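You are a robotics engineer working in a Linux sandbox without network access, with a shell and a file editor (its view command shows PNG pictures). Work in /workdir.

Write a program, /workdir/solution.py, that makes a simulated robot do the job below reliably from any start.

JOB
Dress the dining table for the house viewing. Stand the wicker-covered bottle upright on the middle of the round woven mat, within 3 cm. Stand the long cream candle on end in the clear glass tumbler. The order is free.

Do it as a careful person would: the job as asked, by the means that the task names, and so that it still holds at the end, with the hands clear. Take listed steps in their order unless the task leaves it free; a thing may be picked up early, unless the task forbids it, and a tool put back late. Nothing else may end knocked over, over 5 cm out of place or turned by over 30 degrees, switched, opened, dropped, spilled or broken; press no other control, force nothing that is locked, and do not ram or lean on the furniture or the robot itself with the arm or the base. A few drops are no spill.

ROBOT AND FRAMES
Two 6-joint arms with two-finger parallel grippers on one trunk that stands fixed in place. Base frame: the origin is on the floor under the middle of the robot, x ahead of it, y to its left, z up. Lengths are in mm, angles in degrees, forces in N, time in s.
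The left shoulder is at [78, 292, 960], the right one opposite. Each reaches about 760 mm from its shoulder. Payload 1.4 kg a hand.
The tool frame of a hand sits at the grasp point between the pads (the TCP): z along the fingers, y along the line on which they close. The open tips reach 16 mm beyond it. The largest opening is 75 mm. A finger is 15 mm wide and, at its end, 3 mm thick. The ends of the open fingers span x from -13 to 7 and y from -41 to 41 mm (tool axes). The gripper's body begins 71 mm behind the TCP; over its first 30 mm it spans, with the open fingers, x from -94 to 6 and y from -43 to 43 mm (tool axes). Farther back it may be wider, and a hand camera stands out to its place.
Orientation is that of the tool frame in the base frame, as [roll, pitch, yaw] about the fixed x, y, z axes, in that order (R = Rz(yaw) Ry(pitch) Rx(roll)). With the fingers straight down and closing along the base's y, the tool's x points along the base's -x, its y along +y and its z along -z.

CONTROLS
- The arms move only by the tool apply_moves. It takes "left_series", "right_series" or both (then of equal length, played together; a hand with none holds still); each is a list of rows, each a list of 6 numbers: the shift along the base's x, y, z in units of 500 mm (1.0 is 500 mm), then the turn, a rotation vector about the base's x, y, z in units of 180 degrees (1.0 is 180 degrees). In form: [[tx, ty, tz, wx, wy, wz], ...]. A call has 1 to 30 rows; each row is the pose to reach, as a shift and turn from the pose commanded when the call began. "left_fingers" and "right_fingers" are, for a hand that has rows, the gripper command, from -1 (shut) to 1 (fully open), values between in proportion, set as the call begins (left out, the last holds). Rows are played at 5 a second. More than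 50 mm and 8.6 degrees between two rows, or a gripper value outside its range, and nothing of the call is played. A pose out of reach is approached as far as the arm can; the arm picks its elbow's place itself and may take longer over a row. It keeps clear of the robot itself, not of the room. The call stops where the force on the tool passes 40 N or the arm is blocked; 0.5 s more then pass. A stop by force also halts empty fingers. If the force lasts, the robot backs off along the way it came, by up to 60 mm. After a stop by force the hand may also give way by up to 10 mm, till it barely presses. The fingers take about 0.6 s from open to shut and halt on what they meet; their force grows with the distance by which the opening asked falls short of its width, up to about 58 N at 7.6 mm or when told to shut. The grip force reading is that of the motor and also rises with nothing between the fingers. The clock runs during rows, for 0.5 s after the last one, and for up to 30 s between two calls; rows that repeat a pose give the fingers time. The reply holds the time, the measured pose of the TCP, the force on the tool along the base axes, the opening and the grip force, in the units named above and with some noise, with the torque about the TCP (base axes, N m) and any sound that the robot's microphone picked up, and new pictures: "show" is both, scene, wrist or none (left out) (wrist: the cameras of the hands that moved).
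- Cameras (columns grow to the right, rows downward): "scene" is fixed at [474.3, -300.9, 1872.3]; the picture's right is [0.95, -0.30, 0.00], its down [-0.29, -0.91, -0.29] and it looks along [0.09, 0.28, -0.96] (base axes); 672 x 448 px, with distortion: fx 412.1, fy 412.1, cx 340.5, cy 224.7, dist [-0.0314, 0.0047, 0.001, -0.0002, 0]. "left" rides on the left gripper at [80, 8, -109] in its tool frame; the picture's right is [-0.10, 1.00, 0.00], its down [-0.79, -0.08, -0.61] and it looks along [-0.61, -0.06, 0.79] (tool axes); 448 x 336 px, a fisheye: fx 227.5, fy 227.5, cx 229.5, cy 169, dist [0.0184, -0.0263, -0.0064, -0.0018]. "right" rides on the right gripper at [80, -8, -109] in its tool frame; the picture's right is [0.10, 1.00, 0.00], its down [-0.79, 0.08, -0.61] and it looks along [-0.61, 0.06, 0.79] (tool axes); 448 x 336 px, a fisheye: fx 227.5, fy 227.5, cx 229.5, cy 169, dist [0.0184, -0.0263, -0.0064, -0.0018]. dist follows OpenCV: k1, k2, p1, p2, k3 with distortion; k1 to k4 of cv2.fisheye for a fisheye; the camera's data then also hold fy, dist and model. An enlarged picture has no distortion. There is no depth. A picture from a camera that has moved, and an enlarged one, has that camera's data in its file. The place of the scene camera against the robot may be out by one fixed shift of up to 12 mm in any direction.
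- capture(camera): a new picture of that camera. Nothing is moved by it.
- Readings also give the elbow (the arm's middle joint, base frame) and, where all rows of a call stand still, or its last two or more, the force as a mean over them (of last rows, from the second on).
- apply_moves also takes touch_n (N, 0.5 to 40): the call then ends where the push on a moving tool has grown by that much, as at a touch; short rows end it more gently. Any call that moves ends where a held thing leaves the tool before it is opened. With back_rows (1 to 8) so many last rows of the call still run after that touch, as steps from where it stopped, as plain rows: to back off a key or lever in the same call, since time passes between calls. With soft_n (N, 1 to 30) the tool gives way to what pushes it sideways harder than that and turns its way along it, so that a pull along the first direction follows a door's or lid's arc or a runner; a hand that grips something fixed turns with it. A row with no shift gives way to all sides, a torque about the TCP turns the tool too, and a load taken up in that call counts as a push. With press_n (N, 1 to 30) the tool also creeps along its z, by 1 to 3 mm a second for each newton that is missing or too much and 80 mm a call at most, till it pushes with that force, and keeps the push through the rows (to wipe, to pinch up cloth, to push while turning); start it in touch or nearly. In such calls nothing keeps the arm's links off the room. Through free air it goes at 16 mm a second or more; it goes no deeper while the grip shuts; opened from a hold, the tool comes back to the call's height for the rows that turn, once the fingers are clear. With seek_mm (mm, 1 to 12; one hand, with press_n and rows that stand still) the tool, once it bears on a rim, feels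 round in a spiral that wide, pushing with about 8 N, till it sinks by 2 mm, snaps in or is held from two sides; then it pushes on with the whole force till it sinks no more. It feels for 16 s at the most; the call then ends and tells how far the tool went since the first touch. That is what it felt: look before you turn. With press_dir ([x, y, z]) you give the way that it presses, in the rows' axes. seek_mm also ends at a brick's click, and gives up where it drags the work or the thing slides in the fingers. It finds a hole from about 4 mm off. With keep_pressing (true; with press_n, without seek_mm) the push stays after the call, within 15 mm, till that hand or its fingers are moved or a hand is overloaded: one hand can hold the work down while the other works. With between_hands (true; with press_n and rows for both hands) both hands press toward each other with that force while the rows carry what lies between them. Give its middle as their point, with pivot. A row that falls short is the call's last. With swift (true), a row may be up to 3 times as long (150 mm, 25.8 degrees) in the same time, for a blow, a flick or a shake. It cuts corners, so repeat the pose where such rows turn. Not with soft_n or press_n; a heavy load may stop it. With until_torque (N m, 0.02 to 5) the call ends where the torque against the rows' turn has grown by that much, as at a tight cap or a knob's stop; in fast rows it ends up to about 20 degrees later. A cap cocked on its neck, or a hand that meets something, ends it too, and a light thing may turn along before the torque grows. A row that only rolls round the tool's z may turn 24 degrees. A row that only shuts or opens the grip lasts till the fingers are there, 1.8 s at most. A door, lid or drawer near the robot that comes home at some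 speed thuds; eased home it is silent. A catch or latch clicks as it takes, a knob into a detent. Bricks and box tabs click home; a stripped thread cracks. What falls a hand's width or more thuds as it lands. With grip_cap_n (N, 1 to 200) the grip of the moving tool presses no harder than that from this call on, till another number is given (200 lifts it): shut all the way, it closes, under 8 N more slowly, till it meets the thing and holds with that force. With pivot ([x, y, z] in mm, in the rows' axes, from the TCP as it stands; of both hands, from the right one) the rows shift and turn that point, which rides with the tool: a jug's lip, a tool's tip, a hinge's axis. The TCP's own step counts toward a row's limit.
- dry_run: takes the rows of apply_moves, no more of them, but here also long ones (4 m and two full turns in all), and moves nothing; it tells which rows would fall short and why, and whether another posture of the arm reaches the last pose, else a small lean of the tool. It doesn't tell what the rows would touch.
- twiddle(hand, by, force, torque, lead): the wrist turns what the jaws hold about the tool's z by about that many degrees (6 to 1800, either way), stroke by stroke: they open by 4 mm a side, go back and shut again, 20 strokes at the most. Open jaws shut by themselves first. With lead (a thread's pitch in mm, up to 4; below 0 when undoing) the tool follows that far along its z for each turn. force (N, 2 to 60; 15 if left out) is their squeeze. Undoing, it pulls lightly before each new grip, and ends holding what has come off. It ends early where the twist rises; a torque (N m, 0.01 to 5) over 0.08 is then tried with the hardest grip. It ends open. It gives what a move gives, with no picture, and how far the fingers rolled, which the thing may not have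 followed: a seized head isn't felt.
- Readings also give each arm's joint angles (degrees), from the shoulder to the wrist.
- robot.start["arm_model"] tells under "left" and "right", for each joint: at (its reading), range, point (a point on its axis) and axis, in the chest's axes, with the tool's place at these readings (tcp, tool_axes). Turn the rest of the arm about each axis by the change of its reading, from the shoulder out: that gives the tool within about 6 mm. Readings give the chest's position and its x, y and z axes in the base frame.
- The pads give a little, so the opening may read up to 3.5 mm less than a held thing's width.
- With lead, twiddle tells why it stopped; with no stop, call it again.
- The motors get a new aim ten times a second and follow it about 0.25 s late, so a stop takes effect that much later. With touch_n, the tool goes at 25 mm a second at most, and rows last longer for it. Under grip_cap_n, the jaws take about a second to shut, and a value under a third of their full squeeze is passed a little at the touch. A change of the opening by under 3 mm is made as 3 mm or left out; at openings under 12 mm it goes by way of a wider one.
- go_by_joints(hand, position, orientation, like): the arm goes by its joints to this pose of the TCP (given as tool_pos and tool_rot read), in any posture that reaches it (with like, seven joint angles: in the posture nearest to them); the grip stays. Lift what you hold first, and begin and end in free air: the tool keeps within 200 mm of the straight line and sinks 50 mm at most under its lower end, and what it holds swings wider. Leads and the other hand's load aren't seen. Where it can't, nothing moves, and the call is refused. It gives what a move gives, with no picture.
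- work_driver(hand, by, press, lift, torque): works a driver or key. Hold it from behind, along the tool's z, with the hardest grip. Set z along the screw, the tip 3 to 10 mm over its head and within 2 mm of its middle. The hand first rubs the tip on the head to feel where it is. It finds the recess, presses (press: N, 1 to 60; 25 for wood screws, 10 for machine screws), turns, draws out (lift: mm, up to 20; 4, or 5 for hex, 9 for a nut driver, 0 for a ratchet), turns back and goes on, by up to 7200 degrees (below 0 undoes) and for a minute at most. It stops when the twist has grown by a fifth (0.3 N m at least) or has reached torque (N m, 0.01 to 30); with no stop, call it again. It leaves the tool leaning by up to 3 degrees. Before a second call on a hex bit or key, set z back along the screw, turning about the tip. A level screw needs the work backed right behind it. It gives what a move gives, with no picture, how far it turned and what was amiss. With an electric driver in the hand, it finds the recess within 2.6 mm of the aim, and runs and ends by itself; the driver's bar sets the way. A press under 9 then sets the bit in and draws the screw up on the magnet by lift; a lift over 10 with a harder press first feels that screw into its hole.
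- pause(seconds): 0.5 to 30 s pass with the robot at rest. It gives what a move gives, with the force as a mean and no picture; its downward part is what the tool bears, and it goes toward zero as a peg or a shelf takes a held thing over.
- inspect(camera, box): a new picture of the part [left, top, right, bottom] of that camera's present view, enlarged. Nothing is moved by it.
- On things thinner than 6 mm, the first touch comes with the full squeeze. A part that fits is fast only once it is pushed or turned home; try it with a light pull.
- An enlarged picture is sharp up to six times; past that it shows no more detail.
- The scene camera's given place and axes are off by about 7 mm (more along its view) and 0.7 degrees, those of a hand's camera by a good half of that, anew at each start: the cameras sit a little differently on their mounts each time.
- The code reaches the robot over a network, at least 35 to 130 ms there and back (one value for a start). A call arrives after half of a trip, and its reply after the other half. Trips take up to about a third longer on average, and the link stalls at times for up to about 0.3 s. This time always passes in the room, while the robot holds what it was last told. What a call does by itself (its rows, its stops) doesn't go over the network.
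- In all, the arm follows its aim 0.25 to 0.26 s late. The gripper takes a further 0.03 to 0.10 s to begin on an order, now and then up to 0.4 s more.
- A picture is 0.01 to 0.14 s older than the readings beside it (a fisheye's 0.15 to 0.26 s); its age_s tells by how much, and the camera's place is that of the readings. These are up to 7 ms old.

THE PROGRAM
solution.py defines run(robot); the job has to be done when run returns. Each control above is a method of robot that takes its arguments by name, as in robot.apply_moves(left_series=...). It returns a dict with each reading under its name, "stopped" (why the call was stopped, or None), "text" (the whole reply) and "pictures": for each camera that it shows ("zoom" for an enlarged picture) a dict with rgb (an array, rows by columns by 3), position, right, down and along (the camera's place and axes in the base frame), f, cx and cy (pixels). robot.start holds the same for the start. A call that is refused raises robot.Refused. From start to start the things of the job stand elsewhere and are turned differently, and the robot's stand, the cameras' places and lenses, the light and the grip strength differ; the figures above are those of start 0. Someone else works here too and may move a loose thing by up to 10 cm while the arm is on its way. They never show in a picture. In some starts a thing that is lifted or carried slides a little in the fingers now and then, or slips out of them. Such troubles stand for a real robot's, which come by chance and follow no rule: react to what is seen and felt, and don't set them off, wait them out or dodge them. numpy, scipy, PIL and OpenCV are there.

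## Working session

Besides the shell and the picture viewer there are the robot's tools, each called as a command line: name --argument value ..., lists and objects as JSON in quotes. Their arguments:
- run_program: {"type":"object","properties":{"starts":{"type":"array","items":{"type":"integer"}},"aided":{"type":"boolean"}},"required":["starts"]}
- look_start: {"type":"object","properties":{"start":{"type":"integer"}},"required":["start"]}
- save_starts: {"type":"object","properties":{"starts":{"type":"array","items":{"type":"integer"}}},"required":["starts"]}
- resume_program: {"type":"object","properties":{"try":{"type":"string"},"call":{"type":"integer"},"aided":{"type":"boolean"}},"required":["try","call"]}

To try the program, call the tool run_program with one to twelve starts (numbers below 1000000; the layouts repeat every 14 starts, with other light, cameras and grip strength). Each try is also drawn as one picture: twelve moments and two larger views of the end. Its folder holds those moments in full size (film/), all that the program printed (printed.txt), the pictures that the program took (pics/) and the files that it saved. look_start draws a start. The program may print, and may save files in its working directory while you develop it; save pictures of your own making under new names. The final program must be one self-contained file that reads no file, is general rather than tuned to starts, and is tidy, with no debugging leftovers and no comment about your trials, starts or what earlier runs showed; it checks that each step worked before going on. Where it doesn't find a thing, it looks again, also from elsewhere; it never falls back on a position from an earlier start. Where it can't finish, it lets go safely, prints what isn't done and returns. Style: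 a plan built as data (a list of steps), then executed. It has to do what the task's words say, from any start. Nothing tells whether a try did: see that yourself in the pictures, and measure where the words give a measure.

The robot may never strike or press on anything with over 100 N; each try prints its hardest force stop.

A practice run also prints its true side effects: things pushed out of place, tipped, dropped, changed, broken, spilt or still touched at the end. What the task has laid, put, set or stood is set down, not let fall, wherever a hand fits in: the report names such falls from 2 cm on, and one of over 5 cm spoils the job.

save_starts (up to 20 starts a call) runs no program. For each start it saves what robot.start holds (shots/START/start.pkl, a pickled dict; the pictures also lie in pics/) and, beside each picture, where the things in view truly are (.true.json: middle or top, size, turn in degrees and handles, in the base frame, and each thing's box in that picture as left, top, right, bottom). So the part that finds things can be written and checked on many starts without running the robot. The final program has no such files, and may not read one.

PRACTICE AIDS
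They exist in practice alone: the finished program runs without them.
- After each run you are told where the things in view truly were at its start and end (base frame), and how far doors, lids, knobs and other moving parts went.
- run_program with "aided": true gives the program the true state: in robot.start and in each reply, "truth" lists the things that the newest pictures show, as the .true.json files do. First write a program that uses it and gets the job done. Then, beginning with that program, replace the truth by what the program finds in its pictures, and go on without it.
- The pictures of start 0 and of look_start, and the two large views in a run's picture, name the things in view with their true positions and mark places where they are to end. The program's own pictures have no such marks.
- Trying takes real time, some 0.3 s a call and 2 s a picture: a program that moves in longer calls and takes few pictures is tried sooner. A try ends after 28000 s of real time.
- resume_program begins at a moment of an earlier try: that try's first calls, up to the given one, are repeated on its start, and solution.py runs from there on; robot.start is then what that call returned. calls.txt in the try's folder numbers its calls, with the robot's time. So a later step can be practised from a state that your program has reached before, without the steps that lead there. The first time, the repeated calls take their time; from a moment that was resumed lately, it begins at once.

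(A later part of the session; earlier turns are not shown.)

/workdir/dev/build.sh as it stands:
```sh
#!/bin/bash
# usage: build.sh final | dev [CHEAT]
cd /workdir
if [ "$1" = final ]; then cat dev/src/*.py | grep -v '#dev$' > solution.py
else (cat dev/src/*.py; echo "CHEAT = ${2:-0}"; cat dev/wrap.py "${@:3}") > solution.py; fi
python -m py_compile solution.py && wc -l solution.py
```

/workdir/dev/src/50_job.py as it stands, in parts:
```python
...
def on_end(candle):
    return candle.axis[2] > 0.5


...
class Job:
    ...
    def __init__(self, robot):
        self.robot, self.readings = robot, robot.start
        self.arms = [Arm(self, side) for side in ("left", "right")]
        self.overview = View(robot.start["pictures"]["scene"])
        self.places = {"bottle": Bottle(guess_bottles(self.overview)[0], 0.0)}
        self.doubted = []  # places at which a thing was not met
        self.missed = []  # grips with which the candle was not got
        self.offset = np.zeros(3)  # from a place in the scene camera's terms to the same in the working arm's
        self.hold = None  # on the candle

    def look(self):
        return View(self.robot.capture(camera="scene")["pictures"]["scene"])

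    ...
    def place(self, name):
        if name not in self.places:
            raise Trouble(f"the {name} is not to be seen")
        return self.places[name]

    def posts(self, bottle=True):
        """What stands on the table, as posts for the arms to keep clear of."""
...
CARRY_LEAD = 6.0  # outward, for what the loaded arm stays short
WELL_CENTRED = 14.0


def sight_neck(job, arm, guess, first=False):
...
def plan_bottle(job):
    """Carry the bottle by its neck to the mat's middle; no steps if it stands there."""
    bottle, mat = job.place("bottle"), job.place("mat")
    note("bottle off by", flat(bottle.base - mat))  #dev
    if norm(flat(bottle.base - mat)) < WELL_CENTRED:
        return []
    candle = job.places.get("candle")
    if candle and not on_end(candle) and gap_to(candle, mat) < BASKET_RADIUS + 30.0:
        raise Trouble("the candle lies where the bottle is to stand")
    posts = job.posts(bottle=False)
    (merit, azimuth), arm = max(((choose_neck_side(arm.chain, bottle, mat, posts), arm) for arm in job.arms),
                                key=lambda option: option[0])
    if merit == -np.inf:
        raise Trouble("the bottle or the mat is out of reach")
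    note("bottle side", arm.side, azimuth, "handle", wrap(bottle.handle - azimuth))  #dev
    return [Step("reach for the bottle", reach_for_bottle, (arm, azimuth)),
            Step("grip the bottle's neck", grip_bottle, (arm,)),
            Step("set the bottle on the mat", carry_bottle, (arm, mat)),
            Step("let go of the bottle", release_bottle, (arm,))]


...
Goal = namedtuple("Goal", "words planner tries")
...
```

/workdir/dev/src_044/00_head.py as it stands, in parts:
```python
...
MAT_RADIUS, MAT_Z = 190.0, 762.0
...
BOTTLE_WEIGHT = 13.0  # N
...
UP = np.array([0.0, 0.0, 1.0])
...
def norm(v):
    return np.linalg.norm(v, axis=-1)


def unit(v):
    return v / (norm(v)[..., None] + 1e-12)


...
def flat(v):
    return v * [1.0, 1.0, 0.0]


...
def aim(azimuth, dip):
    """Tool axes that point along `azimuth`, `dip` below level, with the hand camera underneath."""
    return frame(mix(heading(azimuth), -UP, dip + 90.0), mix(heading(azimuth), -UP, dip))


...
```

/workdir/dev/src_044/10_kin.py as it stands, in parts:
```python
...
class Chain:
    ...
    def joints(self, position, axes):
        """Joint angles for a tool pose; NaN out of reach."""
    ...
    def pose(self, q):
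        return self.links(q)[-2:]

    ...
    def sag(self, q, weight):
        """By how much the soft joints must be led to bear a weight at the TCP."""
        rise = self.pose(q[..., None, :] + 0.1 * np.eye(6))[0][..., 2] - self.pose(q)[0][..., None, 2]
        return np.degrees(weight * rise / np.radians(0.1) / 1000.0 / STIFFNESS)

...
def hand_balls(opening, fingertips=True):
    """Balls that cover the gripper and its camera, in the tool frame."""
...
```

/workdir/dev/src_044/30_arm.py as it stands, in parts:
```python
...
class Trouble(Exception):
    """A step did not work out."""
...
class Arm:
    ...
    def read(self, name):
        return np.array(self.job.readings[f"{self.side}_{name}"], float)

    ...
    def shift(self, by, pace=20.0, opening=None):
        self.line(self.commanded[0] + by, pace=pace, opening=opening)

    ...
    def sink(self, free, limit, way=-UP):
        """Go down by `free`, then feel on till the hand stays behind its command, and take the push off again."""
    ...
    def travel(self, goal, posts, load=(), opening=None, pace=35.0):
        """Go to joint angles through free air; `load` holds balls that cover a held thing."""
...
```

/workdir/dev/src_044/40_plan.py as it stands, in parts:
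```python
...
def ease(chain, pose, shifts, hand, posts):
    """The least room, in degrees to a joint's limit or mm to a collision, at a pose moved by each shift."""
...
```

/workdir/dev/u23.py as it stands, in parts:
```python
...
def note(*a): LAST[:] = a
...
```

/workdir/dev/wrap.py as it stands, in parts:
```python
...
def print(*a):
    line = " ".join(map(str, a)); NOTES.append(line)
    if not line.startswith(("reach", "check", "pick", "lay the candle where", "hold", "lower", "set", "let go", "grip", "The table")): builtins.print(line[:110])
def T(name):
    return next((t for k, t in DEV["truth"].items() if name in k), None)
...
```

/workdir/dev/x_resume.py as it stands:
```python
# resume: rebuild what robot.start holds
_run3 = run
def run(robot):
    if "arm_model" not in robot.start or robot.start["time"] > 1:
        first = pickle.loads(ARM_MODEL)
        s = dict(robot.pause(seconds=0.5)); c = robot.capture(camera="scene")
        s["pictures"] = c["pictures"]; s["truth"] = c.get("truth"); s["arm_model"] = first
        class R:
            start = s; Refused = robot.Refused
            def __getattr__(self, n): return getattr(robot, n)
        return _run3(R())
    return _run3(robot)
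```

resume_program --try "044_start1031" --call 105 --aided true

```text
start 1031: the program ran to its end; ended at 206 s after 48 calls; force stops 0; side effects: none; picture: runs/049_start1031/film.png
truly, at the start (base frame, mm): wicker demijohn middle [447.0, -392.0, 883.0], turned 152.0 degrees; round seagrass mat middle [541.0, -42.0, 759.0], turned -91.0 degrees; dinner candle middle [493.0, 290.0, 761.0], turned -176.0 degrees; tumbler middle [535.0, 403.0, 796.0], turned -79.0 degrees; green stopper middle [446.0, -393.0, 1014.0], turned 152.0 degrees; padded stool middle [115.0, -625.0, 331.0], turned -98.0 degrees; woven place mat middle [548.0, -24.0, 752.0], its own corners [[408.0, -252.0, 753.0], [689.0, -232.0, 753.0], [689.0, 198.0, 753.0], [382.0, 169.0, 753.0]], 94% lying open
truly, at the end (base frame, mm): wicker demijohn middle [557.0, -7.0, 895.0], turned -137.0 degrees; round seagrass mat middle [554.0, -17.0, 759.0], turned -89.0 degrees; dinner candle middle [536.0, 405.0, 882.0], turned 136.0 degrees; tumbler middle [535.0, 403.0, 796.0], turned -79.0 degrees; green stopper middle [558.0, -7.0, 1028.0], turned -69.0 degrees
```

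```bash
cd /workdir && grep -E "TRUE (demi|sea|stop)|landed|trouble|opening|off by" $(ls -d runs/*_start1031 | tail -1)/notes.txt | cut -c1-150
```

```text
   #1 t134       TRUE demi [492.0, -234.0, 892.0] 163.00 9 [744.0, 1040.0]
   #1 t134       TRUE seagrass [554.0, -17.0, 759.0] -89.00 0 [756.0, 763.0]
   #1 t134       TRUE stopper [491.0, -256.0, 1023.0] -131.00 9 [1005.0, 1041.0]
   #4 t134 bottle off by [ -59.4 -251.2   -0. ]
   #18 t155 opening 36.60
   #19 t162 landed [-3.4 -1.1 11.5] heading 32.23 36.60
   #23 t170       TRUE demi [527.0, 17.0, 895.0] -166.00 0 [762.0, 1028.0]
   #23 t170       TRUE stopper [527.0, 16.0, 1028.0] -100.00 0 [1014.0, 1042.0]
   #26 t170 bottle off by [-26.   33.5   0. ]
   #38 t190 opening 36.50
   #39 t197 landed [-2.2  0.9  5.7] heading -33.22 36.50
   #43 t205       TRUE demi [557.0, -7.0, 895.0] -137.00 0 [762.0, 1028.0]
   #43 t205       TRUE stopper [558.0, -7.0, 1028.0] -69.00 0 [1014.0, 1042.0]
   #46 t205 bottle off by [ 4.3 10.5  0. ]
```

```bash
cd /workdir && cat > dev/x_press.py <<'EOF'
class Done(Exception): pass
def plan_bottle(job):
    b, mat = job.place("bottle").base, job.place("mat"); out = unit(flat(b - mat))
    arm = job.arms[0]; spot = mat + 60 * out
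    best = max(((min(ease(arm.chain, (spot + 30 * UP, aim(az, dip)), (0.0, 60 * UP), hand_balls(0.0, False), job.posts()), 20), az, dip) for az in np.arange(-90., 90, 10) for dip in (60., 75., 90.)))
    note("press pose", best)
    axes = aim(*best[1:])
    arm.travel(arm.chain.joints(spot + 90 * UP, axes), job.posts(), opening=0.0)
    arm.sink(20.0, 90.0)
    note("touch", arm.position); job.look()
    for f in (10, 20, 28):
        job.readings = job.robot.apply_moves(left_series=[[0.0] * 6] * 10, press_n=f, press_dir=[0, 0, -1], keep_pressing=True)
        note("pressed", f, arm.position, arm.read("ft_force"), job.readings["stopped"]); job.look()
    job.readings = job.robot.apply_moves(left_series=[[*(-out * k * 3 / 500), 0, 0, 0] for k in range(1, 13)], press_n=15, press_dir=[0, 0, -1])
    note("slid", arm.position, arm.read("ft_force"), job.readings["stopped"]); job.look()
    arm.commanded = arm.position, arm.axes
    arm.shift(80 * UP); job.look()
    raise Done
GOALS = [Goal("b", plan_bottle, 1)]
_run2 = run
def run(robot):
    try: _run2(robot)
    except Done: pass
EOF
dev/build.sh dev 0 dev/x_model1030.py dev/x_resume.py dev/x_press.py
```

```text
1628 solution.py
```

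resume_program --try "044_start1030" --call 98 --aided true

```text
start 1030: the program ran to its end; ended at 199 s after 77 calls; force stops 5, the hardest at 40 N; side effects: round mat was pushed out of place; placemat was pushed out of place; picture: runs/050_start1030/film.png
truly, at the start (base frame, mm): wicker demijohn middle [499.0, -290.0, 883.0], turned -90.0 degrees; round seagrass mat middle [491.0, 8.0, 759.0], turned -91.0 degrees; dinner candle middle [422.0, 403.0, 761.0], turned 177.0 degrees; tumbler middle [479.0, 510.0, 796.0], turned -86.0 degrees; green stopper middle [500.0, -290.0, 1014.0], turned -90.0 degrees; woven place mat middle [498.0, 25.0, 752.0], its own corners [[359.0, -203.0, 753.0], [636.0, -184.0, 753.0], [640.0, 246.0, 753.0], [332.0, 219.0, 753.0]], 94% lying open
truly, at the end (base frame, mm): wicker demijohn middle [513.0, -178.0, 888.0], turned -114.0 degrees; round seagrass mat middle [626.0, 41.0, 760.0], turned -117.0 degrees; dinner candle middle [479.0, 515.0, 882.0], turned 145.0 degrees; tumbler middle [479.0, 510.0, 796.0], turned -86.0 degrees; woven place mat middle [554.0, 41.0, 753.0], its own corners [[381.0, -174.0, 753.0], [684.0, -178.0, 753.0], [722.0, 245.0, 761.0], [414.0, 258.0, 753.0]], 97% lying open; green stopper middle [514.0, -178.0, 1020.0], turned -114.0 degrees; woven place mat middle [968.0, -236.0, 752.0], its own corners [[743.0, -79.0, 753.0], [755.0, -403.0, 753.0], [1186.0, -389.0, 753.0], [1173.0, -64.0, 754.0]], 100% lying open
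trouble: the left arm fell short
```

```bash
cd /workdir && grep -E "TRUE (demi|sea)|press|slid|touch|trouble" $(ls -d runs/*_start1030 | tail -1)/notes.txt | cut -c1-170
```

```text
   #1 t122       TRUE demi [491.0, -231.0, 886.0] -83.00 3 [749.0, 1024.0]
   #1 t122       TRUE seagrass [489.0, 10.0, 773.0] -91.00 5 [755.0, 792.0]
   #4 t122 press pose (20 0.00 60.00)
   #26 t148 touch [484.7 -42.6 779. ]
   #27 t148       TRUE demi [491.0, -218.0, 892.0] -84.00 3 [753.0, 1030.0]
   #27 t148       TRUE seagrass [494.0, 11.0, 760.0] -92.00 0 [756.0, 764.0]
   #28 t150 pressed 10 [489.1 -43.4 782.8] [-4.8  4.2  2.4] stopped in row 8 (left hand): the force on the tool passed its limit at 40 N (the readings are from after the 
   #29 t150       TRUE demi [491.0, -221.0, 891.0] -85.00 2 [754.0, 1028.0]
   #29 t150       TRUE seagrass [500.0, 11.0, 765.0] -93.00 2 [756.0, 774.0]
   #30 t152 pressed 20 [514.5 -58.4 787.7] [-0.6 -0.2  1. ] stopped in row 9 (left hand): the force on the tool passed its limit at 40 N (the readings are from after the 
   #31 t152       TRUE demi [487.0, -216.0, 888.0] -95.00 0 [754.0, 1022.0]
   #31 t152       TRUE seagrass [538.0, 17.0, 775.0] -103.00 5 [752.0, 798.0]
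   #32 t154 pressed 28 [518.7 -62.4 784.8] [-2.8  2.9  0.3] stopped in row 5 (left hand): the force on the tool passed its limit at 40 N (the readings are from after the 
   #33 t154       TRUE demi [485.0, -212.0, 890.0] -98.00 1 [754.0, 1025.0]
   #33 t154       TRUE seagrass [546.0, 16.0, 771.0] -106.00 4 [754.0, 788.0]
   #34 t157 slid [553.4 -57.2 778.1] [ 1.2 -1.6  5.7] None
   #35 t157       TRUE demi [481.0, -195.0, 892.0] -108.00 4 [752.0, 1033.0]
   #35 t157       TRUE seagrass [580.0, 17.0, 768.0] -115.00 3 [753.0, 784.0]
trouble: the left arm fell short
   #38 t163       TRUE demi [479.0, -189.0, 890.0] -111.00 3 [751.0, 1030.0]
   #38 t163       TRUE seagrass [590.0, 20.0, 767.0] -118.00 3 [750.0, 783.0]
   #41 t163 press pose (-1.54 -30.00 60.00)
   #64 t189 touch [561.8 -25.9 781.5]
   #65 t189       TRUE demi [485.0, -182.0, 888.0] -115.00 0 [755.0, 1022.0]
   #65 t189       TRUE seagrass [595.0, 37.0, 760.0] -116.00 0 [756.0, 764.0]
   #66 t192 pressed 10 [575.1 -39.8 778.5] [-3.7  0.2 10.5] None
   #67 t192       TRUE demi [502.0, -183.0, 889.0] -114.00 0 [755.0, 1023.0]
   #67 t192       TRUE seagrass [613.0, 38.0, 763.0] -117.00 1 [757.0, 770.0]
   #68 t193 pressed 20 [581.3 -42.4 783.5] [ 5.6 -3.9 -1. ] stopped in row 2 (left hand): the force on the tool passed its limit at 40 N (the readings are from after the 
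   #69 t193       TRUE demi [508.0, -175.0, 890.0] -113.00 3 [751.0, 1028.0]
   #69 t193       TRUE seagrass [615.0, 39.0, 764.0] -116.00 2 [753.0, 775.0]
   #70 t195 pressed 28 [609.9 -61.4 775. ] [-2.   1.6  8.2] None
   #71 t195       TRUE demi [515.0, -178.0, 888.0] -114.00 1 [754.0, 1022.0]
   #71 t195       TRUE seagrass [629.0, 42.0, 762.0] -118.00 0 [757.0, 766.0]
   #72 t197 slid [620.8 -66.2 779.8] [-0.2 -0.4  0.7] stopped in row 4 (left hand): the force on the tool passed its limit at 40 N (the readings are from after the stop);
   #73 t197       TRUE demi [512.0, -179.0, 889.0] -114.00 0 [755.0, 1022.0]
   #73 t197       TRUE seagrass [625.0, 39.0, 760.0] -117.00 0 [756.0, 765.0]
   #75 t198       TRUE seagrass [626.0, 41.0, 760.0] -117.00 0 [756.0, 763.0]
```

```bash
cd /workdir && python - <<'EOF'
p='dev/src/50_job.py'; s=open(p).read()
s=s.replace('''        self.hold = None  # on the candle
''','''        self.hold = None  # on the candle
        self.mat_at_first = None
''')
s=s.replace('''    candle = job.places.get("candle")
    if candle and not on_end(candle) and gap_to''','''    if job.mat_at_first is None:
        job.mat_at_first = mat
    if norm(mat - job.mat_at_first) > DRAGGED and norm(flat(bottle.base - mat)) > MAT_RADIUS:
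        raise Trouble("the mat has caught on the bottle and is dragged along")
    candle = job.places.get("candle")
    if candle and not on_end(candle) and gap_to''')
s=s.replace('''WELL_CENTRED = 14.0
''','''WELL_CENTRED = 14.0
DRAGGED = 125.0  # farther than anyone else moves the mat
''')
open(p,'w').write(s)
EOF
dev/build.sh dev 1 dev/x_model1030.py dev/x_resume.py
```

```text
1611 solution.py
```

resume_program --try "044_start1030" --call 98 --aided true

```text
start 1030: the program ran to its end; ended at 165 s after 43 calls; force stops 0; side effects: round mat was pushed out of place; placemat was pushed out of place; picture: runs/051_start1030/film.png
truly, at the start (base frame, mm): wicker demijohn middle [499.0, -290.0, 883.0], turned -90.0 degrees; round seagrass mat middle [491.0, 8.0, 759.0], turned -91.0 degrees; dinner candle middle [422.0, 403.0, 761.0], turned 177.0 degrees; tumbler middle [479.0, 510.0, 796.0], turned -86.0 degrees; green stopper middle [500.0, -290.0, 1014.0], turned -90.0 degrees; woven place mat middle [498.0, 25.0, 752.0], its own corners [[359.0, -203.0, 753.0], [636.0, -184.0, 753.0], [640.0, 246.0, 753.0], [332.0, 219.0, 753.0]], 94% lying open
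truly, at the end (base frame, mm): wicker demijohn middle [479.0, -13.0, 892.0], turned -58.0 degrees; round seagrass mat middle [376.0, 211.0, 786.0], turned -66.0 degrees; dinner candle middle [479.0, 515.0, 882.0], turned 145.0 degrees; tumbler middle [479.0, 510.0, 796.0], turned -86.0 degrees; green stopper middle [483.0, -22.0, 1023.0], turned -58.0 degrees
trouble: the mat has caught on the bottle and is dragged along
trouble: the mat has caught on the bottle and is dragged along
trouble: the mat has caught on the bottle and is dragged along
trouble: the mat has caught on the bottle and is dragged along
Not done: the bottle stands on the middle of the mat
```

```bash
cd /workdir && python - <<'EOF'
import re,glob,numpy as np
tot=0
for f in sorted(glob.glob('runs/0[2-4]*/notes.txt')):
    if '1030' in f: continue
    last={}; touched={'candle':False,'demi':False}; L=open(f).read().split('\n'); tot+=1
    for l in L:
        if re.search(r't\d+ touch ',l): touched['candle']=True
        if l.startswith('grip the bottle'): touched['demi']=True
        m=re.search(r'#(\d+) t(\d+) +TRUE (\w+) \[([^\]]+)\]',l)
        if m:
            k=m.group(3); p=np.array(eval(m.group(4)))
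            if k in last and k!='stopper' and not touched.get(k,False) and np.linalg.norm(p-last[k])>15: print(f.split('/')[1],k,'t',m.group(2),last[k][:2],p[:2],round(np.linalg.norm(p-last[k])))
            last[k]=p
print(tot)
EOF
```

```text
027_start0 seagrass t 246 [607. -44.] [604. -25.] 19
033_start142 tumbler t 27 [383. 483.] [481. 487.] 98
041_start224 tumbler t 17 [515. 302.] [522. 377.] 75
041_start252 tumbler t 18 [515. 302.] [584. 366.] 94
042_start252 tumbler t 20 [515. 302.] [560. 373.] 84
132
```

```bash
cd /workdir && dev/build.sh dev 0
```

```text
1598 solution.py
```

run_program --starts '[300,301,302,303,304,305,306,307,308,309,310,311]' --aided true

```text
start 300: the program ran to its end; ended at 156 s after 130 calls; force stops 0; side effects: round mat was pushed out of place; placemat was pushed out of place; picture: runs/052_start300/film.png
truly, at the start (base frame, mm): wicker demijohn middle [499.0, -340.0, 883.0], turned -90.0 degrees; round seagrass mat middle [491.0, -42.0, 759.0], turned -91.0 degrees; dinner candle middle [342.0, 303.0, 761.0], turned -131.0 degrees; tumbler middle [496.0, 371.0, 796.0], turned 25.0 degrees; green stopper middle [500.0, -340.0, 1014.0], turned -90.0 degrees; woven place mat middle [498.0, -25.0, 752.0], its own corners [[359.0, -253.0, 753.0], [636.0, -234.0, 753.0], [640.0, 196.0, 753.0], [332.0, 169.0, 753.0]], 94% lying open
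truly, at the end (base frame, mm): wicker demijohn middle [481.0, -81.0, 888.0], turned -68.0 degrees; round seagrass mat middle [498.0, 176.0, 759.0], turned -95.0 degrees; dinner candle middle [502.0, 444.0, 866.0], turned 81.0 degrees; tumbler middle [498.0, 401.0, 796.0], turned 33.0 degrees; green stopper middle [482.0, -81.0, 1021.0], turned -125.0 degrees
trouble: stopped in row 10 (right hand): the held thing left the tool; the commanded pose is now the measured 
trouble: the mat has caught on the bottle and is dragged along
trouble: the mat has caught on the bottle and is dragged along
trouble: the mat has caught on the bottle and is dragged along
Not done: the bottle stands on the middle of the mat

start 301: the program ran to its end; ended at 122 s after 101 calls; force stops 0; side effects: none; picture: runs/052_start301/film.png
truly, at the start (base frame, mm): wicker demijohn middle [524.0, -376.0, 883.0], turned 83.0 degrees; round seagrass mat middle [576.0, 8.0, 759.0], turned 1.0 degrees; dinner candle middle [484.0, 276.0, 761.0], turned 179.0 degrees; tumbler middle [589.0, 454.0, 796.0], turned 59.0 degrees; green stopper middle [523.0, -376.0, 1014.0], turned 83.0 degrees; padded stool middle [165.0, -625.0, 331.0], turned -98.0 degrees
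truly, at the end (base frame, mm): wicker demijohn middle [572.0, 5.0, 895.0], turned 123.0 degrees; round seagrass mat middle [576.0, 9.0, 759.0], turned 1.0 degrees; dinner candle middle [588.0, 457.0, 882.0], turned 136.0 degrees; tumbler middle [589.0, 454.0, 796.0], turned 59.0 degrees

start 302: the program ran to its end; ended at 118 s after 105 calls; force stops 0; side effects: none; picture: runs/052_start302/film.png
truly, at the start (base frame, mm): wicker demijohn middle [499.0, -290.0, 883.0], turned -90.0 degrees; round seagrass mat middle [491.0, 8.0, 759.0], turned -91.0 degrees; dinner candle middle [422.0, 403.0, 761.0], turned 177.0 degrees; tumbler middle [479.0, 510.0, 796.0], turned -86.0 degrees; green stopper middle [500.0, -290.0, 1014.0], turned -90.0 degrees; woven place mat middle [498.0, 25.0, 752.0], its own corners [[359.0, -203.0, 753.0], [636.0, -184.0, 753.0], [640.0, 246.0, 753.0], [332.0, 219.0, 753.0]], 94% lying open
truly, at the end (base frame, mm): wicker demijohn middle [494.0, 1.0, 895.0], turned -59.0 degrees; round seagrass mat middle [495.0, 10.0, 759.0], turned -91.0 degrees; dinner candle middle [482.0, 516.0, 882.0], turned 144.0 degrees; tumbler middle [479.0, 510.0, 796.0], turned -85.0 degrees; green stopper middle [495.0, 2.0, 1027.0], turned -59.0 degrees

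start 303: the program ran to its end; ended at 128 s after 112 calls; force stops 0; side effects: none; picture: runs/052_start303/film.png
truly, at the start (base frame, mm): wicker demijohn middle [447.0, -392.0, 883.0], turned 152.0 degrees; round seagrass mat middle [541.0, -42.0, 759.0], turned -91.0 degrees; dinner candle middle [493.0, 290.0, 761.0], turned -176.0 degrees; tumbler middle [535.0, 403.0, 796.0], turned -79.0 degrees; green stopper middle [446.0, -393.0, 1014.0], turned 152.0 degrees; padded stool middle [115.0, -625.0, 331.0], turned -98.0 degrees; woven place mat middle [548.0, -24.0, 752.0], its own corners [[408.0, -252.0, 753.0], [689.0, -232.0, 753.0], [689.0, 198.0, 753.0], [382.0, 169.0, 753.0]], 94% lying open
truly, at the end (base frame, mm): wicker demijohn middle [542.0, -43.0, 895.0], turned 156.0 degrees; round seagrass mat middle [541.0, -42.0, 759.0], turned -91.0 degrees; dinner candle middle [539.0, 403.0, 882.0], turned 138.0 degrees; tumbler middle [535.0, 403.0, 796.0], turned -79.0 degrees; green stopper middle [541.0, -44.0, 1027.0], turned 156.0 degrees

start 304: the program ran to its end; ended at 233 s after 194 calls; force stops 0; side effects: none; picture: runs/052_start304/film.png
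truly, at the start (base frame, mm): wicker demijohn middle [488.0, -390.0, 883.0], turned -163.0 degrees; round seagrass mat middle [503.0, -47.0, 759.0], turned 88.0 degrees; dinner candle middle [575.0, 237.0, 761.0], turned 6.0 degrees; tumbler middle [460.0, 372.0, 796.0], turned -10.0 degrees; green stopper middle [488.0, -391.0, 1014.0], turned -163.0 degrees; padded stool middle [165.0, -625.0, 331.0], turned -98.0 degrees
truly, at the end (base frame, mm): wicker demijohn middle [499.0, -50.0, 895.0], turned -75.0 degrees; round seagrass mat middle [504.0, -46.0, 759.0], turned 88.0 degrees; dinner candle middle [463.0, 375.0, 882.0], turned 108.0 degrees; tumbler middle [460.0, 372.0, 796.0], turned -10.0 degrees; green stopper middle [501.0, -50.0, 1026.0], turned -75.0 degrees
trouble: the tumbler may have been moved

start 305: the program ran to its end; ended at 182 s after 160 calls; force stops 0; side effects: none; picture: runs/052_start305/film.png
truly, at the start (base frame, mm): wicker demijohn middle [599.0, -340.0, 883.0], turned -90.0 degrees; round seagrass mat middle [591.0, -42.0, 759.0], turned -91.0 degrees; dinner candle middle [474.0, 343.0, 761.0], turned -1.0 degrees; tumbler middle [504.0, 460.0, 796.0], turned -6.0 degrees; green stopper middle [600.0, -340.0, 1014.0], turned -90.0 degrees; padded stool middle [165.0, -625.0, 331.0], turned -98.0 degrees
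truly, at the end (base frame, mm): wicker demijohn middle [584.0, -40.0, 895.0], turned -66.0 degrees; round seagrass mat middle [591.0, -42.0, 759.0], turned -91.0 degrees; dinner candle middle [517.0, 461.0, 882.0], turned -170.0 degrees; tumbler middle [504.0, 460.0, 796.0], turned -6.0 degrees; green stopper middle [585.0, -39.0, 1027.0], turned -66.0 degrees

start 306: the program ran to its end; ended at 187 s after 159 calls; force stops 0; side effects: none; picture: runs/052_start306/film.png
truly, at the start (base frame, mm): wicker demijohn middle [418.0, -350.0, 883.0], turned 98.0 degrees; round seagrass mat middle [491.0, -42.0, 759.0], turned -91.0 degrees; dinner candle middle [448.0, 293.0, 761.0], turned -3.0 degrees; tumbler middle [375.0, 449.0, 796.0], turned -81.0 degrees; green stopper middle [417.0, -350.0, 1014.0], turned 98.0 degrees; woven place mat middle [498.0, -25.0, 752.0], its own corners [[359.0, -253.0, 753.0], [636.0, -234.0, 753.0], [640.0, 196.0, 753.0], [332.0, 169.0, 753.0]], 94% lying open
truly, at the end (base frame, mm): wicker demijohn middle [495.0, -41.0, 895.0], turned 113.0 degrees; round seagrass mat middle [492.0, -40.0, 759.0], turned -91.0 degrees; dinner candle middle [383.0, 446.0, 882.0], turned -170.0 degrees; tumbler middle [375.0, 449.0, 796.0], turned -81.0 degrees; green stopper middle [494.0, -41.0, 1027.0], turned 113.0 degrees

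start 307: the program ran to its end; ended at 130 s after 113 calls; force stops 0; side effects: none; picture: runs/052_start307/film.png
truly, at the start (base frame, mm): wicker demijohn middle [452.0, -325.0, 883.0], turned -63.0 degrees; round seagrass mat middle [460.0, 70.0, 759.0], turned 179.0 degrees; dinner candle middle [386.0, 319.0, 761.0], turned -25.0 degrees; tumbler middle [505.0, 493.0, 796.0], turned -79.0 degrees; green stopper middle [453.0, -325.0, 1014.0], turned -63.0 degrees; woven place mat middle [547.0, 26.0, 752.0], its own corners [[402.0, -203.0, 753.0], [701.0, -183.0, 753.0], [694.0, 242.0, 753.0], [376.0, 228.0, 753.0]], 100% lying open
truly, at the end (base frame, mm): wicker demijohn middle [457.0, 77.0, 895.0], turned -49.0 degrees; round seagrass mat middle [460.0, 69.0, 759.0], turned 179.0 degrees; dinner candle middle [510.0, 501.0, 882.0], turned 150.0 degrees; tumbler middle [505.0, 493.0, 796.0], turned -79.0 degrees; green stopper middle [458.0, 78.0, 1026.0], turned -49.0 degrees

start 308: the program ran to its end; ended at 204 s after 168 calls; force stops 0; side effects: none; picture: runs/052_start308/film.png
truly, at the start (base frame, mm): wicker demijohn middle [649.0, -340.0, 883.0], turned -90.0 degrees; round seagrass mat middle [607.0, -44.0, 759.0], turned -90.0 degrees; dinner candle middle [643.0, 356.0, 761.0], turned 73.0 degrees; tumbler middle [515.0, 302.0, 796.0], turned 102.0 degrees; green stopper middle [650.0, -340.0, 1014.0], turned -90.0 degrees; woven place mat middle [631.0, -11.0, 753.0], its own corners [[483.0, -226.0, 753.0], [788.0, -226.0, 753.0], [769.0, 205.0, 753.0], [463.0, 187.0, 753.0]], 97% lying open
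truly, at the end (base frame, mm): wicker demijohn middle [606.0, -38.0, 895.0], turned -72.0 degrees; round seagrass mat middle [606.0, -44.0, 759.0], turned -89.0 degrees; dinner candle middle [520.0, 306.0, 882.0], turned 173.0 degrees; tumbler middle [515.0, 302.0, 796.0], turned 102.0 degrees
trouble: the tumbler may have been moved

start 309: the program ran to its end; ended at 188 s after 161 calls; force stops 0; side effects: none; picture: runs/052_start309/film.png
truly, at the start (base frame, mm): wicker demijohn middle [412.0, -342.0, 883.0], turned -93.0 degrees; round seagrass mat middle [541.0, 8.0, 759.0], turned -91.0 degrees; dinner candle middle [567.0, 296.0, 761.0], turned -11.0 degrees; tumbler middle [516.0, 511.0, 796.0], turned -173.0 degrees; green stopper middle [413.0, -342.0, 1014.0], turned -93.0 degrees; woven place mat middle [549.0, 26.0, 752.0], its own corners [[409.0, -202.0, 753.0], [690.0, -183.0, 753.0], [691.0, 246.0, 753.0], [382.0, 218.0, 753.0]], 93% lying open
truly, at the end (base frame, mm): wicker demijohn middle [546.0, 5.0, 895.0], turned -72.0 degrees; round seagrass mat middle [538.0, 10.0, 759.0], turned -90.0 degrees; dinner candle middle [520.0, 509.0, 882.0], turned -179.0 degrees; tumbler middle [516.0, 511.0, 796.0], turned -173.0 degrees; green stopper middle [547.0, 5.0, 1027.0], turned -72.0 degrees

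start 310: the program ran to its end; ended at 201 s after 167 calls; force stops 0; side effects: none; picture: runs/052_start310/film.png
truly, at the start (base frame, mm): wicker demijohn middle [499.0, -290.0, 883.0], turned -90.0 degrees; round seagrass mat middle [443.0, 8.0, 759.0], turned 175.0 degrees; dinner candle middle [529.0, 364.0, 761.0], turned 12.0 degrees; tumbler middle [383.0, 483.0, 796.0], turned -120.0 degrees; green stopper middle [500.0, -290.0, 1014.0], turned -90.0 degrees; woven place mat middle [495.0, 35.0, 752.0], its own corners [[350.0, -176.0, 753.0], [649.0, -179.0, 753.0], [633.0, 249.0, 753.0], [328.0, 220.0, 753.0]], 94% lying open
truly, at the end (base frame, mm): wicker demijohn middle [437.0, 14.0, 895.0], turned -58.0 degrees; round seagrass mat middle [443.0, 9.0, 759.0], turned 175.0 degrees; dinner candle middle [385.0, 487.0, 882.0], turned 139.0 degrees; tumbler middle [383.0, 483.0, 796.0], turned -120.0 degrees; green stopper middle [438.0, 15.0, 1026.0], turned -58.0 degrees
trouble: the tumbler may have been moved

start 311: the program ran to its end; ended at 183 s after 151 calls; force stops 0; side effects: none; picture: runs/052_start311/film.png
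truly, at the start (base frame, mm): wicker demijohn middle [451.0, -340.0, 883.0], turned 44.0 degrees; round seagrass mat middle [541.0, 8.0, 759.0], turned -91.0 degrees; dinner candle middle [565.0, 324.0, 761.0], turned 14.0 degrees; tumbler middle [496.0, 496.0, 796.0], turned 169.0 degrees; green stopper middle [450.0, -339.0, 1014.0], turned 44.0 degrees; padded stool middle [115.0, -575.0, 331.0], turned -98.0 degrees; woven place mat middle [549.0, 26.0, 752.0], its own corners [[409.0, -202.0, 753.0], [690.0, -183.0, 753.0], [691.0, 246.0, 753.0], [382.0, 218.0, 753.0]], 93% lying open
truly, at the end (base frame, mm): wicker demijohn middle [541.0, 14.0, 895.0], turned 105.0 degrees; round seagrass mat middle [540.0, 9.0, 759.0], turned -90.0 degrees; dinner candle middle [499.0, 494.0, 882.0], turned 178.0 degrees; tumbler middle [496.0, 496.0, 796.0], turned 169.0 degrees; green stopper middle [540.0, 14.0, 1027.0], turned 105.0 degrees
```

```bash
cd /workdir && sed -n '/bottle off by/,$p' runs/052_start300/notes.txt | grep -v "fingers\|in tumbler\|spot" | cut -c1-140 | head -40
```

```text
   #80 t88 bottle off by [   8.9 -304.9   -0. ]
   #80 t88 bottle side right 5.32 handle -176.32
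reach for the bottle
   #83 t93 neck [ 507.1 -335.9  982.5] [1.6 2.7] 0.85 [ 9.9 -0.1  0.5]
   #86 t97 neck [ 505.7 -337.3  981.5] [-0.6  1.4] 0.74 [-1.4 -1.4 -1. ]
   #91 t102 neck [ 508.4 -338.9  984.7] [-2.4  2.1] 0.70 [ 2.7 -1.6  3.2]
   #92 t104 at neck [-0.9 -1.9  1.2]
grip the bottle's neck
   #93 t106 opening 38.00
set the bottle on the mat
   #94 t109 STOPPED stopped in row 10 (right hand): the held thing left the tool; the commanded pose is now the measured one
trouble: stopped in row 10 (right hand): the held thing left the tool; the commanded pose is now the measured one
   #99 t117       TRUE demi [486.0, -337.0, 883.0] -91.00 0 [750.0, 1016.0]
   #99 t117       TRUE stopper [487.0, -337.0, 1014.0] -91.00 0 [1000.0, 1028.0]
   #102 t117 bottle off by [  -3.6 -301.8   -0. ]
   #102 t117 bottle side right 5.57 handle -176.57
reach for the bottle
   #105 t122 neck [ 493.8 -332.8  982.3] [1.7 2.7] 0.84 [10.2 -0.   0.3]
   #108 t127 neck [ 492.  -334.1  982.6] [0.7 1.4] 0.76 [-1.7 -1.3  0.3]
   #111 t129 neck [ 492.  -335.2  981.3] [-0.6  1.7] 0.70 [ 0.  -1.2 -1.3]
   #113 t132 at neck [ 1.3 -0.3  1.6]
grip the bottle's neck
   #114 t135 opening 37.10
set the bottle on the mat
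   #115 t141 landed [ 9.3 -9.5 44.2] heading 29.36 38.50
let go of the bottle
   #119 t150       TRUE candle [502.0, 444.0, 866.0] 81.00 117 [759.0, 974.0]
   #119 t150       TRUE demi [481.0, -81.0, 888.0] -68.00 0 [755.0, 1022.0]
   #119 t150       TRUE tumbler [498.0, 401.0, 796.0] 33.00 0 [750.0, 842.0]
   #119 t150       TRUE seagrass [498.0, 176.0, 759.0] -95.00 0 [756.0, 762.0]
   #119 t150       TRUE stopper [482.0, -81.0, 1021.0] -125.00 0 [1007.0, 1035.0]
   #122 t150 bottle off by [ -16.9 -267.    -0. ]
trouble: the mat has caught on the bottle and is dragged along
   #126 t150 bottle off by [ -17.2 -267.8   -0. ]
trouble: the mat has caught on the bottle and is dragged along
   #130 t150 bottle off by [ -16.9 -267.7   -0. ]
trouble: the mat has caught on the bottle and is dragged along
Not done: the bottle stands on the middle of the mat
```

```bash
cd /workdir && python - <<'EOF'
import re,glob,numpy as np
rows=[]
for f in sorted(glob.glob('runs/0[3-5]*/notes.txt')):
    if re.search(r'0(4[6-9]|5[01])_',f): continue
    L=open(f).read().split('\n'); z=None; o=None; prone=any('held thing left' in l for l in L)
    for l in L:
        m=re.search(r'TRUE demi \[([^\]]+)\]',l)
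        if m: z=eval(m.group(1))
        m=re.search(r't\d+ opening ([\d.]+)',l)
        if m: o=float(m.group(1))
        m=re.search(r'landed \[([^\]]+)\].* ([\d.]+)$',l)
        if m and o:
            d=[float(x) for x in m.group(1).split()]
            rows.append((d[2]-(895-z[2]),float(m.group(2))-o,prone,f.split('/')[1],z[2]))
r=np.array([x[:3] for x in rows])
print(len(r),np.histogram(r[:,0],[-20,-4,-2,0,2,4,6,8,12,16,24,50]))
for x in rows:
    if x[0]>5 or x[2]: print("%.1f %.1f"%x[:2],*x[2:],end=' | ')
EOF
```

```text
119 (array([ 0,  9,  7, 31, 37, 15,  7,  9,  2,  0,  2]), array([-20,  -4,  -2,   0,   2,   4,   6,   8,  12,  16,  24,  50]))
5.1 0.0 False 031_start101 883.0 | 1.2 0.0 True 031_start102 883.0 | 8.3 -0.6 False 031_start104 883.0 | 6.6 -0.4 False 031_start105 883.0 | 0.7 0.0 True 031_start111 883.0 | 7.6 -1.1 False 032_start127 883.0 | 5.1 0.0 False 032_start129 883.0 | 5.7 -2.8 True 033_start134 889.0 | 1.4 0.0 True 033_start134 895.0 | 2.4 -1.0 True 033_start137 883.0 | 9.8 -1.5 True 033_start138 883.0 | 25.5 1.3 True 033_start138 895.0 | 2.5 0.0 True 033_start141 883.0 | 8.9 -1.3 False 033_start142 883.0 | 5.0 0.0 True 034_start138 895.0 | 10.8 -1.6 True 034_start142 883.0 | 5.8 0.0 False 034_start143 883.0 | 7.3 -2.1 False 034_start148 883.0 | 10.4 -0.8 False 035_start156 883.0 | 5.3 -0.4 False 035_start157 883.0 | 9.6 -1.1 False 036_start155 883.0 | 6.6 0.0 False 036_start157 883.0 | 1.0 -0.3 True 038_start1015 883.0 | 12.6 -1.1 False 039_start176 883.0 | 7.4 -0.8 False 039_start191 883.0 | 5.1 -1.1 False 039_start191 895.0 | 12.8 -2.2 False 040_start206 883.0 | 5.7 -0.1 False 040_start233 895.0 | 9.0 -0.6 False 042_start1011 883.0 | 8.5 -0.8 False 042_start1015 883.0 | 7.7 0.3 False 042_start267 883.0 | 32.2 1.4 True 052_start300 883.0 | 8.2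 0.0 False 052_start309 883.0 | 6.8 -0.7 False 052_start311 883.0 | 
```

```bash
cd /workdir && cat > dev/x_drop.py <<'EOF'
# test only: let the bottle fall over the mat's edge from a given height
class Done(Exception): pass
RNG = {}
def carry_bottle(job, arm, goal):
    k = int(abs(job.robot.start["left_tool_pos"][0]) * 10 + abs(job.robot.start["right_tool_pos"][1]) * 10)
    rng = RNG.setdefault("r", np.random.default_rng(k)); RNG["n"] = RNG.get("n", k % 2) + 1
    H = HEIGHTS[RNG["n"] % 2]; over = rng.uniform(8, 60)
    job.look(); b, m = np.array(T("demi")["centre"]), np.array(T("seagrass")["centre"])
    way = unit(flat(m - b)) * (norm(flat(m - b)) - 262 + over)
    start, axes = arm.position, arm.axes
    high = 895 - b[2] + H
    poses, before = [], np.zeros(3)
    for rows, *after in [(5, 0.0, 0.0, 1.0), (3, 0.0, high, 1.0), (5, 1.0, high, 1.0)]:
        for share, height, load in np.linspace(before, after, rows + 1)[1:]:
            q = arm.chain.joints(start + share * way + height * UP, axes)
            poses.append(arm.chain.pose(q + arm.chain.sag(q, load * BOTTLE_WEIGHT)))
        before = after
    P, A = (np.array(part) for part in zip(*poses))
    rows = np.hstack([(P - arm.commanded[0]) / 500, Rotation.from_matrix(A @ arm.commanded[1].T).as_rotvec() / np.pi]).tolist()
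    r = job.robot.apply_moves(right_series=rows, show="scene"); d = T("demi")
    if r["stopped"]:
        job.readings = r; arm.commanded = arm.position, arm.axes; note("DROP none", r["stopped"][:60]); raise Trouble("x")
    hover = d["foot_top_z"][0] - 762, 262 - norm(flat(np.array(d["centre"]) - m))
    job.readings = job.robot.apply_moves(right_series=[[0.0] * 6] * 4, right_fingers=1.0)
    arm.commanded = arm.position, arm.axes
    job.robot.pause(seconds=2); job.look(); d, s, c = T("demi"), T("seagrass"), T("stopper")
    note("DROP H", H, "clear %.0f over %.0f" % hover, "mat moved %.0f tilt %d" % (norm(flat(np.array(s["centre"]) - m)), s["tilt"]), "bottle tilt", d["tilt"], "cap %.0f" % norm(np.array(c["centre"]) - d["centre"]))
    if s["tilt"] > 2 or d["tilt"] > 20: raise Done
    raise Trouble("x")
HEIGHTS = (28, 45)
GOALS = [Goal("b", plan_bottle, 7)]
def print(*a): pass
_run2 = run
def run(robot):
    try: _run2(robot)
    except Done: pass
EOF
dev/build.sh dev 0 dev/x_drop.py; python -c "
print([s for s in range(320,380) if s%14 in (1,4,12,13,3)][:14])"; grep -h "TRUE demi" runs/052_start{309,306,307,311}/notes.txt | grep "#3 "; python -c "print([s%14 for s in (309,306,307,311,303)])"
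```

```text
1634 solution.py
[320, 321, 323, 325, 326, 334, 335, 337, 339, 340, 348, 349, 351, 353]
   #3 t7       TRUE demi [412.0, -342.0, 883.0] -93.00 0 [750.0, 1016.0]
   #3 t6       TRUE demi [418.0, -350.0, 883.0] 98.00 0 [750.0, 1016.0]
   #3 t6       TRUE demi [452.0, -325.0, 883.0] -63.00 0 [750.0, 1016.0]
   #3 t6       TRUE demi [451.0, -340.0, 883.0] 44.00 0 [750.0, 1016.0]
[1, 12, 13, 3, 9]
```

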